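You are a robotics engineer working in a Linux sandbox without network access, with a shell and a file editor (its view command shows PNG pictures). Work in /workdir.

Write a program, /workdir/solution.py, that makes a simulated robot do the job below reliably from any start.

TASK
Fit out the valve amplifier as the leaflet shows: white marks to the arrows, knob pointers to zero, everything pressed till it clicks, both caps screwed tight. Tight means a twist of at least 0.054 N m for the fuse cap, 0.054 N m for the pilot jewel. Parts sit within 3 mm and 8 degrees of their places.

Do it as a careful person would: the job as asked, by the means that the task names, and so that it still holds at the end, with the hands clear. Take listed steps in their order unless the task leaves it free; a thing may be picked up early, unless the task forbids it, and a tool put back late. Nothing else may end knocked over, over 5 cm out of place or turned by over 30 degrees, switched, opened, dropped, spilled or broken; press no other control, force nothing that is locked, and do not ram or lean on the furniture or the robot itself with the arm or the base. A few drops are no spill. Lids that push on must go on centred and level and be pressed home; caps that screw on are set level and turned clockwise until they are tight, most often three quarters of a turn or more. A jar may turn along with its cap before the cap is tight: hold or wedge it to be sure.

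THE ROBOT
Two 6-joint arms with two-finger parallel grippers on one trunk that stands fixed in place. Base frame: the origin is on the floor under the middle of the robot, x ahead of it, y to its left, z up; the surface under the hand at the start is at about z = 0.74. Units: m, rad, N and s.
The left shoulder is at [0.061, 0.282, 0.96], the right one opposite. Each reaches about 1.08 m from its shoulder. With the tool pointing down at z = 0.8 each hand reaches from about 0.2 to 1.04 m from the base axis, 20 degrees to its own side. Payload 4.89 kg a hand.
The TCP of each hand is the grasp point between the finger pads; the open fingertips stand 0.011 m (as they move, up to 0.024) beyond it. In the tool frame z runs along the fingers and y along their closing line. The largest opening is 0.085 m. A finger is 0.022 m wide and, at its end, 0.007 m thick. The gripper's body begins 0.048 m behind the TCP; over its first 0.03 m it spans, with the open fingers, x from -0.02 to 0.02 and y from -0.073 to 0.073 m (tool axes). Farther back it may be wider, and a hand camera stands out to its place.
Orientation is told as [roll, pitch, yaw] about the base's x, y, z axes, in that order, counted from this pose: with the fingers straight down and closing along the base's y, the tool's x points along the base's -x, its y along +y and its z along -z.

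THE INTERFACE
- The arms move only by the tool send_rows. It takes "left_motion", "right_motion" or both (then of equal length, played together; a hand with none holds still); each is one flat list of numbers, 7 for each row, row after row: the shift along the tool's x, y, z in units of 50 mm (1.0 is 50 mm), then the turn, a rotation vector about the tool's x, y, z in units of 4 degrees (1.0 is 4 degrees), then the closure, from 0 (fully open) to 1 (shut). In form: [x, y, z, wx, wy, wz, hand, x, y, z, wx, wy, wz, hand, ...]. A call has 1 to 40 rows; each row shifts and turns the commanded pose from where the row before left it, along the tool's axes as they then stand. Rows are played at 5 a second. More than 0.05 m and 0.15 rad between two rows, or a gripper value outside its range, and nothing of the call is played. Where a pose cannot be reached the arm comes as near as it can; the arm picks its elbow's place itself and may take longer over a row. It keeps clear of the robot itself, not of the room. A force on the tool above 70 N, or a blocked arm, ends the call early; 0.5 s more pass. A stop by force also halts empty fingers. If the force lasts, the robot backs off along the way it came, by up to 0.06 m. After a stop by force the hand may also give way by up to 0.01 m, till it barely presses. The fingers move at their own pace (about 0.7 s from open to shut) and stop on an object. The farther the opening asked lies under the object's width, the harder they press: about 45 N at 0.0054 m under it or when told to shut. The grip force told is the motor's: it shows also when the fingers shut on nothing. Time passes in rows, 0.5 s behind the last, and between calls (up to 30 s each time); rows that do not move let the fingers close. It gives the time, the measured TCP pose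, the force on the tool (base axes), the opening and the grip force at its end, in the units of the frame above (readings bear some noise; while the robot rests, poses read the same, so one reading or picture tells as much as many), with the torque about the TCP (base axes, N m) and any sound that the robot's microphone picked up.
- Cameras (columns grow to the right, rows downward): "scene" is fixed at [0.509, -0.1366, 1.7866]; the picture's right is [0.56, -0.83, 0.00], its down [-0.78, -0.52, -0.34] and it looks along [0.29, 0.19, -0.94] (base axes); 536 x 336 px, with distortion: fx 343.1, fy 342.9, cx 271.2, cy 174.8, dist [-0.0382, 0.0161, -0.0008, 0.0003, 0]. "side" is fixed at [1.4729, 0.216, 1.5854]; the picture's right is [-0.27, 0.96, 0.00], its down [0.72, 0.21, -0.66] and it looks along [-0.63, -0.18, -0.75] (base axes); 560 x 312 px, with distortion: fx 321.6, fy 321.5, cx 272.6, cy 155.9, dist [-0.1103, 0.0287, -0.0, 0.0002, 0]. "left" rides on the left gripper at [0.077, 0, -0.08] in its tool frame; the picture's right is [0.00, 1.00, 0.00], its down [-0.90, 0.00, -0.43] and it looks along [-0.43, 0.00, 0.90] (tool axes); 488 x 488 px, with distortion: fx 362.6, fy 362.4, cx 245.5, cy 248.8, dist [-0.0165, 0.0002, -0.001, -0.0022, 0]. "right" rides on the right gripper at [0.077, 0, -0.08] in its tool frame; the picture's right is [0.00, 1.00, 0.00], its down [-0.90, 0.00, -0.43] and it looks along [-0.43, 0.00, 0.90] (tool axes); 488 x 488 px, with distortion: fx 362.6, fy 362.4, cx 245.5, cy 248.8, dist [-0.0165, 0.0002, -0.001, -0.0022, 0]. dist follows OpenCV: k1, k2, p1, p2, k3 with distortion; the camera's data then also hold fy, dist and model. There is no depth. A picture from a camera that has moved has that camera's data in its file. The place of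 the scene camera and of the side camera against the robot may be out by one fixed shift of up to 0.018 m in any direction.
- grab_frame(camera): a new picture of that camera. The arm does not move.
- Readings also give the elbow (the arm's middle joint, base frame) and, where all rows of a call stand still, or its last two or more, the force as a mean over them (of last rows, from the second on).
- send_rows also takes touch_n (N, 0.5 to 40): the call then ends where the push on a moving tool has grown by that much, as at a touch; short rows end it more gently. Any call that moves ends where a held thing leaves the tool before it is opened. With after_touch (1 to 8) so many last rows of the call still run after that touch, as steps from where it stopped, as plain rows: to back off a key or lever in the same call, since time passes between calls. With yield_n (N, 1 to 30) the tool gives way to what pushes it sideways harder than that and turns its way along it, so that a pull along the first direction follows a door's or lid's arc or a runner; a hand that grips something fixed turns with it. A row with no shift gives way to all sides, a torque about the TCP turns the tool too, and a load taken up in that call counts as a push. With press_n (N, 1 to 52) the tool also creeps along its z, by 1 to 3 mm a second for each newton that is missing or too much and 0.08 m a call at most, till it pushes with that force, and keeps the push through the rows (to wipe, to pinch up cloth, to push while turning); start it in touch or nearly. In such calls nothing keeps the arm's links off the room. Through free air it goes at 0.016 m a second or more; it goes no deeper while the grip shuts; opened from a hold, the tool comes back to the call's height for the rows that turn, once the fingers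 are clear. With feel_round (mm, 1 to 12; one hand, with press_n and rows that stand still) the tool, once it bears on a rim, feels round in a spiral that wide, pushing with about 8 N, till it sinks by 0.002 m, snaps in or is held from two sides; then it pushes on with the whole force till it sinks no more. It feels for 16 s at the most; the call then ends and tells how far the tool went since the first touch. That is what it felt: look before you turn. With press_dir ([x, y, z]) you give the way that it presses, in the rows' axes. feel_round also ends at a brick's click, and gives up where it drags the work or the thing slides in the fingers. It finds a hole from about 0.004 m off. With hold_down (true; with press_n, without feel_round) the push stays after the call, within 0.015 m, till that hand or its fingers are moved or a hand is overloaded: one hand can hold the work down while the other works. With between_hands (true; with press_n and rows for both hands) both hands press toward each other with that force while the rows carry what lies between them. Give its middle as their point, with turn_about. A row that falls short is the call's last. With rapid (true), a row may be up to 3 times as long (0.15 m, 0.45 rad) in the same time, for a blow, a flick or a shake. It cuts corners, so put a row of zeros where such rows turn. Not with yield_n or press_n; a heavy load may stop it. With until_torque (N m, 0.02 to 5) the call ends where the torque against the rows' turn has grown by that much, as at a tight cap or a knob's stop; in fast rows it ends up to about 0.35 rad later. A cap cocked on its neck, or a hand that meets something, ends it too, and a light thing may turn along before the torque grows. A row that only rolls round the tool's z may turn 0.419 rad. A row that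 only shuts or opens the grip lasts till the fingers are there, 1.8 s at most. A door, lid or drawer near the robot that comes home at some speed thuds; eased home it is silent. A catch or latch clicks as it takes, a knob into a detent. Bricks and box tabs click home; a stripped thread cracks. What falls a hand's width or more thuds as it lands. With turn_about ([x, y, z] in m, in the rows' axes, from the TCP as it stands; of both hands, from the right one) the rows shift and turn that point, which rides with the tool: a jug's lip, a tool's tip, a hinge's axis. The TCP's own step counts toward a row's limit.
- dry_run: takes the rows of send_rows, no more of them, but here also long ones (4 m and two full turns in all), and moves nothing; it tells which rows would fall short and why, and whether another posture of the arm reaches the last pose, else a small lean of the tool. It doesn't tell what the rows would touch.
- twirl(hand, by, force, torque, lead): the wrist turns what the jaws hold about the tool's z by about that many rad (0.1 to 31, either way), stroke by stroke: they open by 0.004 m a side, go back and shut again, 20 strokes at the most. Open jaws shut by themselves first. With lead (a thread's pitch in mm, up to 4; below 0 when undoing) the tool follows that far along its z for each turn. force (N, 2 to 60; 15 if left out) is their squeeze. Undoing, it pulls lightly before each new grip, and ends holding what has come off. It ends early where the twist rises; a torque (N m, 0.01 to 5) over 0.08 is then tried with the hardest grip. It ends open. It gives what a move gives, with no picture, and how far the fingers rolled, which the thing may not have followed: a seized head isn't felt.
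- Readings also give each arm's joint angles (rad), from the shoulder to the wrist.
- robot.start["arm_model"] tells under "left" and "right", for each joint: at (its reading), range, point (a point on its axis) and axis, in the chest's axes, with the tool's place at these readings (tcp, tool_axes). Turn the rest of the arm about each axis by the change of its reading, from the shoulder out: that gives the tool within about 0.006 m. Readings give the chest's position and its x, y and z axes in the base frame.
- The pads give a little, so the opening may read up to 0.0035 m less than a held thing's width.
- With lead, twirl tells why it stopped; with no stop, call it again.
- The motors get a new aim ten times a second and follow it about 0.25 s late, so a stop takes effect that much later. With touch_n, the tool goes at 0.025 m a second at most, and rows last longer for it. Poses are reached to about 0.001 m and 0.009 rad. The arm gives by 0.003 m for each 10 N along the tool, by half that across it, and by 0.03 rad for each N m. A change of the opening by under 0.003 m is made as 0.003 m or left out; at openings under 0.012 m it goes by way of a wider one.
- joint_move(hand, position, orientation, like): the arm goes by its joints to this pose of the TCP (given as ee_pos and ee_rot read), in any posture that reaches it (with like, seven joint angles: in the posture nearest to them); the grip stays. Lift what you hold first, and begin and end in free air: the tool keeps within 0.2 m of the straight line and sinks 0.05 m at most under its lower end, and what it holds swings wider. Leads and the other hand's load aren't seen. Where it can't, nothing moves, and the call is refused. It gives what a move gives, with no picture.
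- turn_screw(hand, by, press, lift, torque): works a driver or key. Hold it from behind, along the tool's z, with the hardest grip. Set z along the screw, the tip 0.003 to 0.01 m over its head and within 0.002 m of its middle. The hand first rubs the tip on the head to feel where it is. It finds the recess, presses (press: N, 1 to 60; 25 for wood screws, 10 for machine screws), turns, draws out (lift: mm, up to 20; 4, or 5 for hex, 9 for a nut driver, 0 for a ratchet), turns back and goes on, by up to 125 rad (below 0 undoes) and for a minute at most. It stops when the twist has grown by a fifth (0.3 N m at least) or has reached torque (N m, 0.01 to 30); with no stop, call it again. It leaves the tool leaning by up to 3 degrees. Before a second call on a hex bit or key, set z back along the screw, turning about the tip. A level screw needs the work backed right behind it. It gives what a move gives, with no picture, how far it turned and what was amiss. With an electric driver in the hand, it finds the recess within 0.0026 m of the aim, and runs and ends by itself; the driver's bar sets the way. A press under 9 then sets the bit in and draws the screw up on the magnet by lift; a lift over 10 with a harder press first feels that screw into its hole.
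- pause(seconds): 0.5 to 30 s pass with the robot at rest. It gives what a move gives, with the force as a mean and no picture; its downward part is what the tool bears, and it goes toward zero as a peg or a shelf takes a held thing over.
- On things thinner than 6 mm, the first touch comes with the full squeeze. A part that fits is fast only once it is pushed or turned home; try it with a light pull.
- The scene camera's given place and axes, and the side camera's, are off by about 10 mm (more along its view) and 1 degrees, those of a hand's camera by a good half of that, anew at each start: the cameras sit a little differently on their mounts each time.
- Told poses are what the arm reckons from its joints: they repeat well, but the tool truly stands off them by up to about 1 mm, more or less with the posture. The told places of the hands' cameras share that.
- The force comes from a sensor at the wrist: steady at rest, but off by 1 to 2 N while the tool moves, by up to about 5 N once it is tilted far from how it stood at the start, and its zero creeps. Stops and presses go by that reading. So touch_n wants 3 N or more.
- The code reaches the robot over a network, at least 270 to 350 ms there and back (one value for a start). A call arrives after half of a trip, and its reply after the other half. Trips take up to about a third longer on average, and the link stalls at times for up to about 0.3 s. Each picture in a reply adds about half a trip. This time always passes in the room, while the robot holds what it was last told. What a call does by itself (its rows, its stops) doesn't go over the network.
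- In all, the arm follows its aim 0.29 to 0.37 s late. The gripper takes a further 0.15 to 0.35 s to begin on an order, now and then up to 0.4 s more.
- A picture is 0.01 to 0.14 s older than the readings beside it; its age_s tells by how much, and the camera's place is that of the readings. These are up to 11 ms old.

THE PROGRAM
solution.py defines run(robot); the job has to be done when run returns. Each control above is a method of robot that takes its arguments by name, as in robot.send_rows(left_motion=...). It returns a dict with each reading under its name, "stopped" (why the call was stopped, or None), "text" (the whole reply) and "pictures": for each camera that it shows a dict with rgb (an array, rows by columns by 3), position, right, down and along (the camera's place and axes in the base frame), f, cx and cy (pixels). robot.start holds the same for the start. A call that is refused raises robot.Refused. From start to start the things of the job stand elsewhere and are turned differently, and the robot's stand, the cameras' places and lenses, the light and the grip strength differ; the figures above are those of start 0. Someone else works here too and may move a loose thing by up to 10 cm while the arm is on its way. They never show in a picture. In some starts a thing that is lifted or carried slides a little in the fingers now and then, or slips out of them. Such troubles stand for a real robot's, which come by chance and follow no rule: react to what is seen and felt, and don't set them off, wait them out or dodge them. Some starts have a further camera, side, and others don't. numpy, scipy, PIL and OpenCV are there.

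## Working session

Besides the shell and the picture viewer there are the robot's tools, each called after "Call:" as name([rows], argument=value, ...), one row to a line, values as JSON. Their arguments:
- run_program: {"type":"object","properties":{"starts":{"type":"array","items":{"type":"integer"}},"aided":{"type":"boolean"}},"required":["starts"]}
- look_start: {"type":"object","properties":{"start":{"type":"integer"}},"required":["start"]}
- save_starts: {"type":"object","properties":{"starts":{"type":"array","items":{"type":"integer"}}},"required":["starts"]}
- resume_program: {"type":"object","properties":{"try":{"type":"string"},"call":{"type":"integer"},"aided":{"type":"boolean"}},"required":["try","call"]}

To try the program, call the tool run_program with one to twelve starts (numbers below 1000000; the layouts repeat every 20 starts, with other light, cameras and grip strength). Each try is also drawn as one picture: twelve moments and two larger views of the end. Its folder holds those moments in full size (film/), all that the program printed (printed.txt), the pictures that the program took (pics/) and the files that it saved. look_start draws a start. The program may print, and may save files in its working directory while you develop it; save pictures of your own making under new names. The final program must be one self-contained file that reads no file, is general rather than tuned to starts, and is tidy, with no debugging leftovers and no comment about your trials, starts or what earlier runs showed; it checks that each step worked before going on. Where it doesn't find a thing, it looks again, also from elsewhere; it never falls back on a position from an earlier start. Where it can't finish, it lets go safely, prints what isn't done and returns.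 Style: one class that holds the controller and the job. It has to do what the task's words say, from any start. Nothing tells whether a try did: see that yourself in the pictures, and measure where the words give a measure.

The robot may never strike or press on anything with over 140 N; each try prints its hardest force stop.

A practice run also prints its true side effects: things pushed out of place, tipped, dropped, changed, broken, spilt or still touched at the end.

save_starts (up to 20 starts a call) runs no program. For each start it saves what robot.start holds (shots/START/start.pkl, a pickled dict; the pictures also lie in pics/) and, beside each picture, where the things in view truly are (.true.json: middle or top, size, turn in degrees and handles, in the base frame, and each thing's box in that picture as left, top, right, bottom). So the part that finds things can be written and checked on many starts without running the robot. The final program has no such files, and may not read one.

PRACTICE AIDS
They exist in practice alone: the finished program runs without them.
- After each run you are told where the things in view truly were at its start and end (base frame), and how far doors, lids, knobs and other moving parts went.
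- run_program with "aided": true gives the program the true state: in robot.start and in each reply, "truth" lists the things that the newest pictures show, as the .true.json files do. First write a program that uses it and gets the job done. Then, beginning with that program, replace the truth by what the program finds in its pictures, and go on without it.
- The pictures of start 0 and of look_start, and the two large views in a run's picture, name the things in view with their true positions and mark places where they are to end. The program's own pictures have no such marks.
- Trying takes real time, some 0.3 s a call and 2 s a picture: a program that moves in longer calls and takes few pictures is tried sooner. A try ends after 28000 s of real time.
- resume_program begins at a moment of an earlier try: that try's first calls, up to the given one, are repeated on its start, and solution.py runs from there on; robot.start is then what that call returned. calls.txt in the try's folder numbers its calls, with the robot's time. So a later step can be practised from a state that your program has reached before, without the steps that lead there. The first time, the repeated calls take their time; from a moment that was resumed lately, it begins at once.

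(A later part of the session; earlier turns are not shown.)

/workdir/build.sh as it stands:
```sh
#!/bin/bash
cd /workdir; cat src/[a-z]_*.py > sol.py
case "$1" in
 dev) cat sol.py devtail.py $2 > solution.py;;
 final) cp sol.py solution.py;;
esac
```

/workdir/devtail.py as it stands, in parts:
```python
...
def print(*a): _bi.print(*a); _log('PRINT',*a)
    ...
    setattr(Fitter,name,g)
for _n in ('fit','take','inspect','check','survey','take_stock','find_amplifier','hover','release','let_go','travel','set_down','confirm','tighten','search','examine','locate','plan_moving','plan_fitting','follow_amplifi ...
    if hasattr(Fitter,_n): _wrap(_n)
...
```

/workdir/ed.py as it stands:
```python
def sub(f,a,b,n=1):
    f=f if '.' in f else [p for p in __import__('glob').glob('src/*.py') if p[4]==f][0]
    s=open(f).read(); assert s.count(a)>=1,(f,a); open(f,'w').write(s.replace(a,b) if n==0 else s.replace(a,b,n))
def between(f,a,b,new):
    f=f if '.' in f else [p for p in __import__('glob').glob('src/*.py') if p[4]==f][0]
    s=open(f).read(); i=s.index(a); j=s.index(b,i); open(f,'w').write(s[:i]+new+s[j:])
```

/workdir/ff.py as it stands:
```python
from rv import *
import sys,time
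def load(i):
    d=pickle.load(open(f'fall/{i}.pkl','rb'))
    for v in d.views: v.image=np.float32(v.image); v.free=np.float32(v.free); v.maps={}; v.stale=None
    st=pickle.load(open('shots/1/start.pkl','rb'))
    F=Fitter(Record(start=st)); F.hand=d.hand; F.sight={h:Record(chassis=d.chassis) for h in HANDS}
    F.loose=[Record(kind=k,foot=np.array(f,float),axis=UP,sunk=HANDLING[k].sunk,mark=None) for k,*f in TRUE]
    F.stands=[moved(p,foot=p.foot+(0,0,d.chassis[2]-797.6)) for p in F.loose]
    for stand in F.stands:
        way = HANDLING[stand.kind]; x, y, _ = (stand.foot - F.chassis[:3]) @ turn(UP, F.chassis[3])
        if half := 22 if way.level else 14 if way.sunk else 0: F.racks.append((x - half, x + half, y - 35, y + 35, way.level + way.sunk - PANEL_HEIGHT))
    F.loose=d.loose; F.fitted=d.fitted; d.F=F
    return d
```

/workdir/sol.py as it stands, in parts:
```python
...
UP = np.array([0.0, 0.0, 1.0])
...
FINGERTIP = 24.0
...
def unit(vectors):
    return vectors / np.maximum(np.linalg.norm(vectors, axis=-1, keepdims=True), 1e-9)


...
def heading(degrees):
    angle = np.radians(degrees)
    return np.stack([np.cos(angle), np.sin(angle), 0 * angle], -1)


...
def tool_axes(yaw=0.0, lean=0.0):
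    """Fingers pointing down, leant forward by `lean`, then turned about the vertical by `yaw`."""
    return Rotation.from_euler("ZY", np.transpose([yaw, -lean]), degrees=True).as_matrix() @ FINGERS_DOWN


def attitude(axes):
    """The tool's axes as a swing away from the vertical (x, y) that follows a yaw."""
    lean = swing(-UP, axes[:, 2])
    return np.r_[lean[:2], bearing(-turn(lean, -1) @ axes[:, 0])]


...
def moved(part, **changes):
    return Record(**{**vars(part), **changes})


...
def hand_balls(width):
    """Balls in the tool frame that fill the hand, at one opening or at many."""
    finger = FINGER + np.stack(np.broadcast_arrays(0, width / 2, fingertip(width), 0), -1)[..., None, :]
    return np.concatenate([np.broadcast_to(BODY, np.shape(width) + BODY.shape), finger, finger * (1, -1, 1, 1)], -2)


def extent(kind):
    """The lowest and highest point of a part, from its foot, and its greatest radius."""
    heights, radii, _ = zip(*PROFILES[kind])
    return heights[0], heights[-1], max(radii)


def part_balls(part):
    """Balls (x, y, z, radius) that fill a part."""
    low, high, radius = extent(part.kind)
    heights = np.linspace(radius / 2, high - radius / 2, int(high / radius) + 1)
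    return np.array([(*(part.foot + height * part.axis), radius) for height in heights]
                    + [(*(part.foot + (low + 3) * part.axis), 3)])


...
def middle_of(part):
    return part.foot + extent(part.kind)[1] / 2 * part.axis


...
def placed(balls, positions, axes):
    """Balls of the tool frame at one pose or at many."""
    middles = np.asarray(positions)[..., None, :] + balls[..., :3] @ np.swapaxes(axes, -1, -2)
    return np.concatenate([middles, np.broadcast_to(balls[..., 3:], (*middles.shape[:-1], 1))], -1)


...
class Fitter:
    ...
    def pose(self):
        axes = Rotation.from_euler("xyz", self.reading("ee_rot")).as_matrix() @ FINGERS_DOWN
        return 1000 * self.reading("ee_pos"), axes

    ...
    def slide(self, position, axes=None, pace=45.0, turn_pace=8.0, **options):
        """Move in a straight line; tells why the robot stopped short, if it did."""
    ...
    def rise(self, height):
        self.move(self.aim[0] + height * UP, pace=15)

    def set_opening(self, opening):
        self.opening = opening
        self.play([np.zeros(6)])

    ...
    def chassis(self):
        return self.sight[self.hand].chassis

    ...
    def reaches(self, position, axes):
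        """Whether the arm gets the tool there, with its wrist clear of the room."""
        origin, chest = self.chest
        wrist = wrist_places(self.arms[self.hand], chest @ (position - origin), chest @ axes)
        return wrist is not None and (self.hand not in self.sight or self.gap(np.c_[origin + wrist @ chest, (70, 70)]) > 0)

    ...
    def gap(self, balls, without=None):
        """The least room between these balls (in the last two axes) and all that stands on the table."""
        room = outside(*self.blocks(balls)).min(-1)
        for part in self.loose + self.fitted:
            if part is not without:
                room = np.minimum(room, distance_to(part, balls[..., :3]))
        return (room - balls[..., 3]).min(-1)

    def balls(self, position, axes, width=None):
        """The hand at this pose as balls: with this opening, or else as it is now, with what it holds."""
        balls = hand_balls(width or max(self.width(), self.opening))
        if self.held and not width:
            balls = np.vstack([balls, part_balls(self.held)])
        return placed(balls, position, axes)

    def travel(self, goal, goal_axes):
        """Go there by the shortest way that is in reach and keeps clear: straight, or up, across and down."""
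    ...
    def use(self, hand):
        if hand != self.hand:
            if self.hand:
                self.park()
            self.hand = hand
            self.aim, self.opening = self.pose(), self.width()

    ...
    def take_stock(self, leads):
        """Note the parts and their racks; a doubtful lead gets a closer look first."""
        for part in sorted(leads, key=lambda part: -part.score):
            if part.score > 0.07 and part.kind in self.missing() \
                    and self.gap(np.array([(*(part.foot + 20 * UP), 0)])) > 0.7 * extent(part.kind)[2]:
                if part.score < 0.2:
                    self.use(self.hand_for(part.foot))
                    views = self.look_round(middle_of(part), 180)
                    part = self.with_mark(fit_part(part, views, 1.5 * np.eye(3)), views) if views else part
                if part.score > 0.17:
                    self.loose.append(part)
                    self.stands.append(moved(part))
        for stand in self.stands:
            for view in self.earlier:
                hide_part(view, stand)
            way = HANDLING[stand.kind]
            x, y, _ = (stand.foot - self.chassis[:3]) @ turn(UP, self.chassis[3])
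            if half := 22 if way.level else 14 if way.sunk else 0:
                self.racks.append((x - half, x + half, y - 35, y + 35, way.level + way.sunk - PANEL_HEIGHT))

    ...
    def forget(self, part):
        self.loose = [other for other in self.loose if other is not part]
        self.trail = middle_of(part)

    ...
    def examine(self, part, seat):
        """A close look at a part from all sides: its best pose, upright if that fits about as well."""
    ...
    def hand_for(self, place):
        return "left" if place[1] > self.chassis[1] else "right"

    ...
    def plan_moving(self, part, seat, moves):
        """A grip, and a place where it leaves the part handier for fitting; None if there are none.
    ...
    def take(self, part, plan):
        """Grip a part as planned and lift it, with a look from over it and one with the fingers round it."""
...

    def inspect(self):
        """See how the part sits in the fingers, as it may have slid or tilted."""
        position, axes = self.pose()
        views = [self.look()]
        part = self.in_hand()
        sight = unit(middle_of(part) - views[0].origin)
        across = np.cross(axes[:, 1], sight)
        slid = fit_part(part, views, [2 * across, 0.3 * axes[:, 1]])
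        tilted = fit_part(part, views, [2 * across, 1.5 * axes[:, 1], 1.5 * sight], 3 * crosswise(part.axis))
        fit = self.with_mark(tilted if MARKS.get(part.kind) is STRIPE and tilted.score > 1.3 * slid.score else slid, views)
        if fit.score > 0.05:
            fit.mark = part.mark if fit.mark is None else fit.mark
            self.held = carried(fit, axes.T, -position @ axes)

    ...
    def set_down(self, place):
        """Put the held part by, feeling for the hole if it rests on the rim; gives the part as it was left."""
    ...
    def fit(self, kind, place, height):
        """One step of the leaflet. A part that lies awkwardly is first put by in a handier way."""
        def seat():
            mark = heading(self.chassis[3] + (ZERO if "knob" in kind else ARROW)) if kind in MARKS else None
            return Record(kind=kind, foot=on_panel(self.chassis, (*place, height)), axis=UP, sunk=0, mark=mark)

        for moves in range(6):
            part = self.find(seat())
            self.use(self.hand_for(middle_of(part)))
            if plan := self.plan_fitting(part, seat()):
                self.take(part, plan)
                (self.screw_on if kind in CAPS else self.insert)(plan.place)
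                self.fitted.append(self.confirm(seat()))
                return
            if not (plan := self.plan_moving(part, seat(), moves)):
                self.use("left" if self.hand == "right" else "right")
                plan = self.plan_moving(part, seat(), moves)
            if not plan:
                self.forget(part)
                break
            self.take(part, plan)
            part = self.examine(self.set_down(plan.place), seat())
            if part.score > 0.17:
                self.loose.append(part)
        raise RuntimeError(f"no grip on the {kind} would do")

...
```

```bash
cd /workdir; python - <<'E'
from ed import *
sub('e','''    def inspect(self):''','''    def drag(self, part):
        """Press the shut fingers on a part that can't be gripped and draw it into the open; gives its likely pose."""
        self.forget(part)
        top, options = middle_of(part) + extent(part.kind)[2] * UP, []
        for way in heading(np.arange(0, 360, 30)):
            ahead = part_balls(part) + np.pad(np.outer((10, 30, 60), way) + 12 * UP, ((0, 0), (0, 1)))[:, None]
            room = self.gap(ahead).sum() - 5 * way[0] + self.random.normal(scale=2)
            for yaw, lean in product(range(-120, 121, 15), (0, 20, 35, 50)):
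                axes = tool_axes(yaw, lean)
                start = top - 6 * way - axes @ (min(lean, 11), 0, FINGERTIP)
                if self.gap(self.balls(start + np.array([0 * UP, 15 * way, 30 * way, 25 * UP]) - 4 * UP, axes, 0.1)).min() > 1:
                    options.append((0.1 * lean - room - 3 * abs(way @ axes[:, 0]), start, axes, way))
        for _, start, axes, way in sorted(options, key=lambda option: option[0]):
            if self.reaches(start, axes) and self.reaches(start + 60 * UP, axes):
                self.set_opening(0)
                self.travel(start + 25 * UP, axes)
                self.slide(start - 4 * UP, pace=2.5, touch_n=3)
                self.slide(self.aim[0] - 2 * UP)
                self.slide(self.aim[0] + 30 * way, pace=4, touch_n=8)
                self.rise(30)
                return moved(part, foot=part.foot + 20 * way)
        raise RuntimeError(f"the {part.kind} lies where the hand can't get at it")

    def inspect(self):''')
between('e','''            if not (plan := self.plan_moving(part, seat(), moves)):''','''            if part.score > 0.17:''','''            if not (plan := self.plan_moving(part, seat(), moves)) and abs(part.foot[1] - self.chassis[1]) < 250:
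                self.use("left" if self.hand == "right" else "right")
                plan = self.plan_moving(part, seat(), moves)
            if plan:
                self.take(part, plan)
                part = self.examine(self.set_down(plan.place), seat())
            else:
                self.use(self.hand_for(middle_of(part)))
                part = self.examine(self.drag(part), seat())
''')
sub('devtail.py',"'survey',","'survey','drag',")
E
./build.sh; cat > t32.py <<'E'
from ff import *
G=pickle.load(open('fall/G.pkl','rb'))
for i,alt in ((16,None),(33,None),(33,Record(kind='rectifier',foot=np.array([1112.9,423.4,753]),axis=unit(np.array([7.4,-99,12.3])))),(33,Record(kind='rectifier',foot=np.array([1073,403.4,753]),axis=unit(np.array([7.4,-99,12.3]))))):
    d=load(i); F=d.F; t=time.time(); p=moved(alt or G[i],sunk=0,mark=None); F.loose=F.loose+[p]; F.hand=F.hand_for(p.foot)
    if alt:
        r=F.plan_moving(p,Record(mark=heading(180.)),0); print('plan',r and (r.position,attitude(r.axes)))
    F.set_opening=lambda *a:0; F.rise=lambda *a:0; F.slide=lambda *a,**k:0
    def tr(a,b): F.aim=a,b; print(a,attitude(b))
    F.travel=tr
    try: q=F.drag(p); print(middle_of(p),p.axis,q.foot-p.foot,time.time()-t)
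    except RuntimeError as e: print(e)
E
OMP_NUM_THREADS=1 python t32.py
```

```text
the preamp valve lies where the hand can't get at it
[ 816.2  -184.63  828.05] [  0.  -0. -15.]
[ 810.2  -184.63  763.55] [-0.99  0.14 -0.04] [-20.   0.   0.] 0.8790538311004639
plan (array([1105.93,  346.46,  776.1 ]), array([-24.98, -43.89,  88.85]))
[1110.44  379.54  828.29] [-12.94 -48.3  -15.  ]
[1116.17  379.61  758.44] [ 0.07 -0.99  0.12] [-17.32  10.     0.  ] 20.02948832511902
plan (array([1068.64,  358.17,  774.63]), array([-11.83, -26.85, -85.7 ]))
[1077.35  358.99  830.41] [-17.5  -30.31 -30.  ]
[1076.27  359.61  758.44] [ 0.07 -0.99  0.12] [-17.32  10.     0.  ] 13.529792785644531
```

```bash
cd /workdir; python - <<'E'
from ed import *
sub('e','''                if self.gap(self.balls(start + np.array([0 * UP, 15 * way, 30 * way, 25 * UP]) - 4 * UP, axes, 0.1)).min() > 1:
                    options.append((0.1 * lean - room - 3 * abs(way @ axes[:, 0]), start, axes, way))''','''                path = start + np.array([0 * way, 15 * way, 30 * way, 25 * UP]) - 2 * UP
                if (clear := min(self.gap(placed(hand_balls(0), path, axes)).min(), 4)) > -1:
                    options.append((0.1 * lean - room - 4 * clear - 3 * abs(way @ axes[:, 0]), start, axes, way))''')
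E
./build.sh; sed -i 's/^for i,alt in .*/for i,alt in ((16,None),(33,None)):/' t32.py; OMP_NUM_THREADS=1 python t32.py; ./build.sh dev inject.py; python -c "import solution"; rm -f runs/018*/rec.pkl
```

```text
[ 871.86 -130.    876.06] [ 0. -0.  0.]
[ 871.86 -136.    811.56] [ 0.19 -0.98 -0.08] [  0. -20.   0.] 1.0679142475128174
[ 816.2  -184.63  828.05] [  0.  -0. -60.]
[ 810.2  -184.63  763.55] [-0.99  0.14 -0.04] [-20.   0.   0.] 0.9585456848144531
```

Call:
run_program(starts=[0,4,5,8,10,11,12,20], aided=true)

```text
start 0: the program ran to its end; ended at 2465 s after 1150 calls; force stops 0; side effects: none; picture: runs/023_start0/film.png
truly, at the start (base frame, m): mains fuse middle [0.758, 0.335, 0.765], turned -90.0 degrees; rectifier valve middle [0.925, 0.405, 0.802], turned -75.0 degrees; power valve middle [0.925, 0.265, 0.802], turned -75.0 degrees; power valve middle [0.925, 0.335, 0.802], turned -89.0 degrees; can capacitor middle [0.84, 0.265, 0.787], turned -101.0 degrees; can capacitor middle [0.84, 0.405, 0.787], turned -112.0 degrees; input transformer middle [0.84, 0.335, 0.78], turned -96.0 degrees; preamp valve middle [0.925, -0.225, 0.791], turned -95.0 degrees; preamp valve middle [0.925, -0.295, 0.791], turned -113.0 degrees; preamp valve middle [0.925, -0.365, 0.791], turned -113.0 degrees; valve shield middle [0.84, -0.225, 0.791], turned -90.0 degrees; valve shield middle [0.84, -0.295, 0.791], turned -90.0 degrees; valve shield middle [0.84, -0.365, 0.791], turned -90.0 degrees; pilot bulb middle [0.758, 0.265, 0.763], turned -90.0 degrees; fuse cap middle [0.69, 0.37, 0.762], turned -90.0 degrees; pilot jewel middle [0.69, 0.3, 0.764], turned -90.0 degrees
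truly, at the end (base frame, m): mains fuse middle [0.682, 0.17, 0.752], turned 145.0 degrees; rectifier valve middle [0.917, 0.075, 0.848], turned -90.0 degrees; power valve middle [0.918, -0.05, 0.848], turned -90.0 degrees; power valve middle [0.917, 0.012, 0.848], turned -90.0 degrees; can capacitor middle [0.837, 0.11, 0.833], turned -90.0 degrees; can capacitor middle [0.837, 0.17, 0.833], turned -90.0 degrees; input transformer middle [0.837, -0.13, 0.827], turned -91.0 degrees; preamp valve middle [0.838, 0.05, 0.837], turned -91.0 degrees; preamp valve middle [0.837, -0.01, 0.837], turned -89.0 degrees; preamp valve middle [0.837, -0.07, 0.837], turned -90.0 degrees; valve shield middle [0.837, 0.05, 0.84], turned -92.0 degrees; valve shield middle [0.837, -0.01, 0.84], turned -90.0 degrees; valve shield middle [0.837, -0.07, 0.84], turned -90.0 degrees; fuse cap middle [0.69, 0.37, 0.762], turned -90.0 degrees; pilot jewel middle [0.69, 0.3, 0.764], turned -90.0 degrees; red pointer knob middle [0.76, -0.365, 0.759], turned -65.0 degrees
Setback: the preamp valve slipped out of the fingers.
Setback: the bulb slipped out of the fingers.
Setback: the fuse slipped out of the fingers.
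Setback: the fingers met something on their way to the fuse.
Setback: the fingers met something on their way to the fuse.
Setback: the fuse is no longer where it was.
Setback: the fingers met something on their way to the fuse.
Setback: the fingers met something on their way to the fuse.
Setback: the fingers met something on their way to the fuse.
ce=10, touch_n=6) and (self.aim[0] - position) @ back > 3:
       ~~~~~~~~~~^^^^^^^^^^^^^^^^^^^^^^^^^^^^^^
  File "solution.py", line 762, in slide
    stopped = self.play(rows[done:done + 40], **options)
  File "solution.py", line 1528, in _play2
    return _play(self,rows,**o)
  File "solution.py", line 747, in play
    self.note(self.robot.send_rows(**{f"{self.hand}_motion": motion}, **options))
              ~~~~~~~~~~~~~~~~~~~~^^^^^^^^^^^^^^^^^^^^^^^^^^^^^^^^^^^^^^^^^^^^^^
  File "solution.py", line 1465, in call
    assert s.n<1150,'call cap'
           ^^^^^^^^
AssertionError: call cap

start 4: the program ran to its end; ended at 1907 s after 917 calls; force stops 0; side effects: none; picture: runs/023_start4/film.png
truly, at the start (base frame, m): mains fuse middle [0.758, 0.335, 0.765], turned -90.0 degrees; rectifier valve middle [0.925, 0.405, 0.802], turned -75.0 degrees; power valve middle [0.925, 0.265, 0.802], turned -75.0 degrees; power valve middle [0.925, 0.335, 0.802], turned -89.0 degrees; can capacitor middle [0.84, 0.265, 0.787], turned -101.0 degrees; can capacitor middle [0.84, 0.405, 0.787], turned -112.0 degrees; input transformer middle [0.84, 0.335, 0.78], turned -96.0 degrees; preamp valve middle [0.925, -0.225, 0.791], turned -95.0 degrees; preamp valve middle [0.925, -0.295, 0.791], turned -113.0 degrees; preamp valve middle [0.925, -0.365, 0.791], turned -113.0 degrees; valve shield middle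 [0.84, -0.225, 0.791], turned -90.0 degrees; valve shield middle [0.84, -0.295, 0.791], turned -90.0 degrees; valve shield middle [0.84, -0.365, 0.791], turned -90.0 degrees; pilot bulb middle [0.758, 0.265, 0.763], turned -90.0 degrees; fuse cap middle [0.69, 0.37, 0.762], turned -90.0 degrees; pilot jewel middle [0.69, 0.3, 0.764], turned -90.0 degrees
truly, at the end (base frame, m): rectifier valve middle [0.916, 0.075, 0.848], turned -91.0 degrees; power valve middle [0.917, -0.05, 0.849], turned -90.0 degrees; power valve middle [0.917, 0.012, 0.849], turned -90.0 degrees; can capacitor middle [0.837, 0.11, 0.833], turned -90.0 degrees; can capacitor middle [0.837, 0.17, 0.833], turned -90.0 degrees; input transformer middle [0.837, -0.13, 0.827], turned -90.0 degrees; preamp valve middle [0.837, 0.05, 0.837], turned -89.0 degrees; preamp valve middle [0.837, -0.01, 0.837], turned -89.0 degrees; preamp valve middle [0.838, -0.07, 0.837], turned -89.0 degrees; valve shield middle [0.837, 0.05, 0.84], turned -11.0 degrees; valve shield middle [0.837, -0.01, 0.84], turned -90.0 degrees; valve shield middle [0.837, -0.07, 0.84], turned -90.0 degrees; pilot bulb middle [0.769, 0.12, 0.812], turned -90.0 degrees; fuse cap middle [0.769, 0.17, 0.821], turned -90.0 degrees; pilot jewel middle [0.769, 0.12, 0.817], turned -92.0 degrees; red pointer knob middle [0.769, 0.06, 0.81], turned -90.0 degrees
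Setback: the shield slipped out of the fingers.
Setback: the jewel slipped out of the fingers.
Setback: the cream knob slipped out of the fingers.
Setback: the black knob slipped out of the fingers.
The amplifier is fitted out.

start 5: the program ran to its end; ended at 2027 s after 868 calls; force stops 0; side effects: none; picture: runs/023_start5/film.png
truly, at the start (base frame, m): mains fuse middle [0.758, 0.335, 0.765], turned -90.0 degrees; rectifier valve middle [0.925, 0.405, 0.802], turned -75.0 degrees; power valve middle [0.925, 0.265, 0.802], turned -75.0 degrees; power valve middle [0.925, 0.335, 0.802], turned -89.0 degrees; can capacitor middle [0.84, 0.265, 0.787], turned -101.0 degrees; can capacitor middle [0.84, 0.405, 0.787], turned -112.0 degrees; input transformer middle [0.84, 0.335, 0.78], turned -96.0 degrees; preamp valve middle [0.925, -0.225, 0.791], turned -95.0 degrees; preamp valve middle [0.925, -0.295, 0.791], turned -113.0 degrees; preamp valve middle [0.925, -0.365, 0.791], turned -113.0 degrees; valve shield middle [0.84, -0.225, 0.791], turned -90.0 degrees; valve shield middle [0.84, -0.295, 0.791], turned -90.0 degrees; valve shield middle [0.84, -0.365, 0.791], turned -90.0 degrees; pilot bulb middle [0.758, 0.265, 0.763], turned -90.0 degrees; fuse cap middle [0.69, 0.37, 0.762], turned -90.0 degrees; pilot jewel middle [0.69, 0.3, 0.764], turned -90.0 degrees
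truly, at the end (base frame, m): mains fuse middle [0.758, 0.335, 0.765], turned -90.0 degrees; rectifier valve middle [0.917, 0.075, 0.849], turned -91.0 degrees; power valve middle [0.917, -0.05, 0.848], turned -91.0 degrees; power valve middle [0.917, 0.012, 0.849], turned -90.0 degrees; can capacitor middle [0.838, 0.319, 0.782], turned -176.0 degrees; can capacitor middle [0.84, 0.405, 0.787], turned -112.0 degrees; input transformer middle [0.837, -0.13, 0.827], turned -92.0 degrees; preamp valve middle [0.925, -0.225, 0.791], turned -95.0 degrees; preamp valve middle [0.925, -0.295, 0.791], turned -113.0 degrees; preamp valve middle [0.925, -0.365, 0.791], turned -113.0 degrees; valve shield middle [0.84, -0.225, 0.791], turned -90.0 degrees; valve shield middle [0.84, -0.295, 0.791], turned -90.0 degrees; valve shield middle [0.84, -0.365, 0.791], turned -90.0 degrees; pilot bulb middle [0.758, 0.265, 0.763], turned -90.0 degrees; fuse cap middle [0.69, 0.37, 0.762], turned -90.0 degrees; pilot jewel middle [0.69, 0.3, 0.764], turned -90.0 degrees
Setback: the rectifier slipped out of the fingers.
Setback: the input transformer slipped out of the fingers.
Setback: the fingers met something on their way to the input transformer.
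Setback: the fingers met something on their way to the input transformer.
Setback: the fingers met something on their way to the can.
Setback: the can is no longer where it was.
Setback: the can is no longer where it was.
Setback: the can is no longer where it was.
Setback: the can is no longer where it was.
Setback: the can is no longer where it was.
Setback: the can is no longer where it was.
Setback: the fingers met something on their way to the can.
Stopped: too many setbacks. Not fitted: can, can, preamp valve, preamp valve, preamp valve, shield, shield, shield, bulb, fuse, jewel, fuse cap, red knob, cream knob, cream knob, black knob

start 8: the program ran to its end; ended at 1926 s after 916 calls; force stops 0; side effects: none; picture: runs/023_start8/film.png
truly, at the start (base frame, m): mains fuse middle [0.758, 0.335, 0.765], turned -90.0 degrees; rectifier valve middle [0.925, 0.405, 0.802], turned -75.0 degrees; power valve middle [0.925, 0.265, 0.802], turned -75.0 degrees; power valve middle [0.925, 0.335, 0.802], turned -89.0 degrees; can capacitor middle [0.84, 0.265, 0.787], turned -101.0 degrees; can capacitor middle [0.84, 0.405, 0.787], turned -112.0 degrees; input transformer middle [0.84, 0.335, 0.78], turned -96.0 degrees; preamp valve middle [0.925, -0.225, 0.791], turned -95.0 degrees; preamp valve middle [0.925, -0.295, 0.791], turned -113.0 degrees; preamp valve middle [0.925, -0.365, 0.791], turned -113.0 degrees; valve shield middle [0.84, -0.225, 0.791], turned -90.0 degrees; valve shield middle [0.84, -0.295, 0.791], turned -90.0 degrees; valve shield middle [0.84, -0.365, 0.791], turned -90.0 degrees; pilot bulb middle [0.758, 0.265, 0.763], turned -90.0 degrees; fuse cap middle [0.69, 0.37, 0.762], turned -90.0 degrees;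 pilot jewel middle [0.69, 0.3, 0.764], turned -90.0 degrees
truly, at the end (base frame, m): rectifier valve middle [0.917, 0.075, 0.849], turned -90.0 degrees; power valve middle [0.917, -0.05, 0.848], turned -90.0 degrees; power valve middle [0.917, 0.012, 0.848], turned -91.0 degrees; can capacitor middle [0.838, 0.11, 0.834], turned -93.0 degrees; can capacitor middle [0.837, 0.17, 0.833], turned -92.0 degrees; input transformer middle [0.837, -0.13, 0.827], turned -91.0 degrees; preamp valve middle [0.838, 0.05, 0.837], turned -87.0 degrees; preamp valve middle [0.837, -0.01, 0.837], turned -88.0 degrees; preamp valve middle [0.837, -0.07, 0.837], turned -88.0 degrees; valve shield middle [0.837, 0.05, 0.84], turned -91.0 degrees; valve shield middle [0.837, -0.01, 0.84], turned -89.0 degrees; valve shield middle [0.837, -0.07, 0.84], turned -91.0 degrees; fuse cap middle [0.769, 0.17, 0.821], turned -90.0 degrees; pilot jewel middle [0.769, 0.12, 0.817], turned -105.0 degrees; red pointer knob middle [0.769, 0.06, 0.81], turned -90.0 degrees; cream pointer knob middle [0.769, 0.0, 0.81], turned -90.0 degrees
Setback: the can slipped out of the fingers.
Setback: the preamp valve slipped out of the fingers.
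Setback: the shield slipped out of the fingers.
Setback: the cream knob slipped out of the fingers.
Setback: the cream knob is no longer where it was.
The amplifier is fitted out.

start 10: the program ran to its end; ended at 2382 s after 1096 calls; force stops 0; side effects: none; picture: runs/023_start10/film.png
truly, at the start (base frame, m): rectifier valve middle [0.925, 0.405, 0.802], turned -75.0 degrees; power valve middle [0.925, 0.265, 0.802], turned -75.0 degrees; power valve middle [0.925, 0.335, 0.802], turned -89.0 degrees; can capacitor middle [0.84, 0.265, 0.787], turned -101.0 degrees; can capacitor middle [0.84, 0.405, 0.787], turned -112.0 degrees; input transformer middle [0.84, 0.335, 0.78], turned -96.0 degrees; preamp valve middle [0.925, -0.225, 0.791], turned -95.0 degrees; preamp valve middle [0.925, -0.295, 0.791], turned -113.0 degrees; preamp valve middle [0.925, -0.365, 0.791], turned -113.0 degrees; valve shield middle [0.84, -0.225, 0.791], turned -90.0 degrees; valve shield middle [0.84, -0.295, 0.791], turned -90.0 degrees; valve shield middle [0.84, -0.365, 0.791], turned -90.0 degrees; pilot bulb middle [0.758, 0.265, 0.763], turned -90.0 degrees; fuse cap middle [0.69, 0.37, 0.762], turned -90.0 degrees; pilot jewel middle [0.69, 0.3, 0.764], turned -90.0 degrees; red pointer knob middle [0.76, -0.365, 0.759], turned -65.0 degrees
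truly, at the end (base frame, m): rectifier valve middle [0.916, 0.075, 0.848], turned -91.0 degrees; power valve middle [0.917, -0.05, 0.848], turned -91.0 degrees; power valve middle [0.917, 0.012, 0.848], turned -90.0 degrees; can capacitor middle [0.837, 0.11, 0.834], turned -90.0 degrees; can capacitor middle [0.837, 0.17, 0.833], turned -90.0 degrees; input transformer middle [0.837, -0.13, 0.827], turned -90.0 degrees; preamp valve middle [0.838, 0.05, 0.837], turned -88.0 degrees; preamp valve middle [0.837, -0.01, 0.837], turned -88.0 degrees; preamp valve middle [0.838, -0.07, 0.837], turned -88.0 degrees; valve shield middle [0.837, 0.05, 0.84], turned -91.0 degrees; valve shield middle [0.837, -0.01, 0.84], turned -91.0 degrees; valve shield middle [0.837, -0.07, 0.84], turned -93.0 degrees; fuse cap middle [0.769, 0.17, 0.821], turned -90.0 degrees; pilot jewel middle [0.769, 0.12, 0.817], turned -90.0 degrees; red pointer knob middle [0.769, 0.06, 0.81], turned -90.0 degrees; cream pointer knob middle [0.769, 0.0, 0.81], turned -91.0 degrees
Setback: the rectifier slipped out of the fingers.
Setback: the preamp valve slipped out of the fingers.
Setback: the shield slipped out of the fingers.
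Setback: the fuse is not in its seat.
Setback: the cream knob slipped out of the fingers.
The amplifier is fitted out.

start 11: the program ran to its end; ended at 1858 s after 921 calls; force stops 0; side effects: none; picture: runs/023_start11/film.png
truly, at the start (base frame, m): mains fuse middle [0.758, 0.335, 0.765], turned -90.0 degrees; rectifier valve middle [0.925, 0.405, 0.802], turned -75.0 degrees; power valve middle [0.925, 0.265, 0.802], turned -75.0 degrees; power valve middle [0.925, 0.335, 0.802], turned -89.0 degrees; can capacitor middle [0.84, 0.265, 0.787], turned -101.0 degrees; can capacitor middle [0.84, 0.405, 0.787], turned -112.0 degrees; input transformer middle [0.84, 0.335, 0.78], turned -96.0 degrees; preamp valve middle [0.925, -0.225, 0.791], turned -95.0 degrees; preamp valve middle [0.925, -0.295, 0.791], turned -113.0 degrees; preamp valve middle [0.925, -0.365, 0.791], turned -113.0 degrees; valve shield middle [0.84, -0.225, 0.791], turned -90.0 degrees; valve shield middle [0.84, -0.295, 0.791], turned -90.0 degrees; valve shield middle [0.84, -0.365, 0.791], turned -90.0 degrees; pilot bulb middle [0.758, 0.265, 0.763], turned -90.0 degrees; fuse cap middle [0.69, 0.37, 0.762], turned -90.0 degrees; pilot jewel middle [0.69, 0.3, 0.764], turned -90.0 degrees
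truly, at the end (base frame, m): rectifier valve middle [0.917, 0.075, 0.848], turned -90.0 degrees; power valve middle [0.918, -0.05, 0.848], turned -90.0 degrees; power valve middle [0.918, 0.012, 0.848], turned -90.0 degrees; can capacitor middle [0.837, 0.11, 0.833], turned -91.0 degrees; can capacitor middle [0.837, 0.17, 0.833], turned -88.0 degrees; input transformer middle [0.837, -0.13, 0.827], turned -90.0 degrees; preamp valve middle [0.837, 0.05, 0.837], turned -88.0 degrees; preamp valve middle [0.838, -0.01, 0.837], turned -89.0 degrees; preamp valve middle [0.837, -0.07, 0.837], turned -89.0 degrees; valve shield middle [0.837, 0.05, 0.84], turned -90.0 degrees; valve shield middle [0.837, -0.01, 0.84], turned -90.0 degrees; valve shield middle [0.837, -0.07, 0.84], turned -90.0 degrees; pilot bulb middle [0.769, 0.12, 0.812], turned -90.0 degrees; fuse cap middle [0.769, 0.17, 0.821], turned -88.0 degrees; pilot jewel middle [0.769, 0.12, 0.817], turned -90.0 degrees; red pointer knob middle [0.769, 0.06, 0.81], turned -90.0 degrees
Setback: the jewel slipped out of the fingers.
Setback: the jewel is no longer where it was.
Setback: the fuse cap slipped out of the fingers.
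Setback: the red knob slipped out of the fingers.
Setback: the cream knob slipped out of the fingers.
The amplifier is fitted out.

start 12: the program ran to its end; ended at 2419 s after 1150 calls; force stops 0; side effects: none; picture: runs/023_start12/film.png
truly, at the start (base frame, m): mains fuse middle [0.758, 0.335, 0.765], turned -90.0 degrees; rectifier valve middle [0.925, 0.405, 0.802], turned -75.0 degrees; power valve middle [0.925, 0.265, 0.802], turned -75.0 degrees; power valve middle [0.925, 0.335, 0.802], turned -89.0 degrees; can capacitor middle [0.84, 0.265, 0.787], turned -101.0 degrees; can capacitor middle [0.84, 0.405, 0.787], turned -112.0 degrees; input transformer middle [0.84, 0.335, 0.78], turned -96.0 degrees; preamp valve middle [0.925, -0.225, 0.791], turned -95.0 degrees; preamp valve middle [0.925, -0.295, 0.791], turned -113.0 degrees; preamp valve middle [0.925, -0.365, 0.791], turned -113.0 degrees; valve shield middle [0.84, -0.225, 0.791], turned -90.0 degrees; valve shield middle [0.84, -0.295, 0.791], turned -90.0 degrees; valve shield middle [0.84, -0.365, 0.791], turned -90.0 degrees; pilot bulb middle [0.758, 0.265, 0.763], turned -90.0 degrees; fuse cap middle [0.69, 0.37, 0.762], turned -90.0 degrees; pilot jewel middle [0.69, 0.3, 0.764], turned -90.0 degrees
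truly, at the end (base frame, m): rectifier valve middle [0.916, 0.075, 0.848], turned -90.0 degrees; power valve middle [0.917, -0.05, 0.848], turned -89.0 degrees; power valve middle [0.917, 0.012, 0.848], turned -90.0 degrees; can capacitor middle [0.837, 0.109, 0.833], turned -91.0 degrees; can capacitor middle [0.837, 0.169, 0.834], turned -89.0 degrees; input transformer middle [0.837, -0.131, 0.827], turned -88.0 degrees; preamp valve middle [0.837, 0.049, 0.837], turned -89.0 degrees; preamp valve middle [0.838, -0.011, 0.838], turned -89.0 degrees; preamp valve middle [0.837, -0.071, 0.837], turned -90.0 degrees; valve shield middle [0.837, 0.049, 0.84], turned -92.0 degrees; valve shield middle [0.837, -0.011, 0.84], turned -90.0 degrees; valve shield middle [0.837, -0.071, 0.84], turned -90.0 degrees; fuse cap middle [0.769, 0.169, 0.821], turned -90.0 degrees; pilot jewel middle [0.769, 0.119, 0.817], turned -87.0 degrees; red pointer knob middle [0.769, 0.059, 0.81], turned -90.0 degrees; cream pointer knob middle [0.769, -0.001, 0.81], turned -91.0 degrees
Setback: the can slipped out of the fingers.
Setback: the shield slipped out of the fingers.
Setback: the fuse slipped out of the fingers.
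Setback: the fuse is no longer where it was.
Setback: the fingers met something on their way to the fuse.
Setback: the fuse slipped out of the fingers.
Setback: the fuse slipped out of the fingers.
Setback: the fuse is not in its seat.
Setback: the fuse cap slipped out of the fingers.
The amplifier is fitted out.
ning(max(self.opening, self.width() + 8))
    ~~~~~~~~~~~~~~~~^^^^^^^^^^^^^^^^^^^^^^^^^^^^^^^^^^^^^
  File "solution.py", line 785, in set_opening
    self.play([np.zeros(6)])
    ~~~~~~~~~^^^^^^^^^^^^^^^
  File "solution.py", line 1528, in _play2
    return _play(self,rows,**o)
  File "solution.py", line 747, in play
    self.note(self.robot.send_rows(**{f"{self.hand}_motion": motion}, **options))
              ~~~~~~~~~~~~~~~~~~~~^^^^^^^^^^^^^^^^^^^^^^^^^^^^^^^^^^^^^^^^^^^^^^
  File "solution.py", line 1465, in call
    assert s.n<1150,'call cap'
           ^^^^^^^^
AssertionError: call cap

start 20: the program ran to its end; ended at 1713 s after 851 calls; force stops 0; side effects: none; picture: runs/023_start20/film.png
truly, at the start (base frame, m): mains fuse middle [0.758, 0.335, 0.765], turned -90.0 degrees; rectifier valve middle [0.925, 0.405, 0.802], turned -75.0 degrees; power valve middle [0.925, 0.265, 0.802], turned -75.0 degrees; power valve middle [0.925, 0.335, 0.802], turned -89.0 degrees; can capacitor middle [0.84, 0.265, 0.787], turned -101.0 degrees; can capacitor middle [0.84, 0.405, 0.787], turned -112.0 degrees; input transformer middle [0.84, 0.335, 0.78], turned -96.0 degrees; preamp valve middle [0.925, -0.225, 0.791], turned -95.0 degrees; preamp valve middle [0.925, -0.295, 0.791], turned -113.0 degrees; preamp valve middle [0.925, -0.365, 0.791], turned -113.0 degrees; valve shield middle [0.84, -0.225, 0.791], turned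 -90.0 degrees; valve shield middle [0.84, -0.295, 0.791], turned -90.0 degrees; valve shield middle [0.84, -0.365, 0.791], turned -90.0 degrees; pilot bulb middle [0.758, 0.265, 0.763], turned -90.0 degrees; fuse cap middle [0.69, 0.37, 0.762], turned -90.0 degrees; pilot jewel middle [0.69, 0.3, 0.764], turned -90.0 degrees
truly, at the end (base frame, m): rectifier valve middle [0.917, 0.075, 0.848], turned -90.0 degrees; power valve middle [0.917, -0.05, 0.848], turned -89.0 degrees; power valve middle [0.916, 0.012, 0.849], turned -89.0 degrees; can capacitor middle [0.837, 0.11, 0.833], turned -91.0 degrees; can capacitor middle [0.838, 0.17, 0.834], turned -89.0 degrees; input transformer middle [0.837, -0.13, 0.827], turned -89.0 degrees; preamp valve middle [0.837, 0.05, 0.837], turned -88.0 degrees; preamp valve middle [0.837, -0.01, 0.837], turned -87.0 degrees; preamp valve middle [0.837, -0.07, 0.837], turned -89.0 degrees; valve shield middle [0.837, 0.05, 0.84], turned -91.0 degrees; valve shield middle [0.837, -0.01, 0.84], turned -90.0 degrees; valve shield middle [0.837, -0.07, 0.84], turned -91.0 degrees; fuse cap middle [0.769, 0.17, 0.821], turned -90.0 degrees; pilot jewel middle [0.769, 0.12, 0.817], turned -88.0 degrees; red pointer knob middle [0.769, 0.06, 0.81], turned -90.0 degrees; cream pointer knob middle [0.769, 0.0, 0.81], turned -90.0 degrees
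Setback: the can slipped out of the fingers.
Setback: the jewel slipped out of the fingers.
Setback: the fuse cap slipped out of the fingers.
Setback: the cream knob slipped out of the fingers.
The amplifier is fitted out.
```

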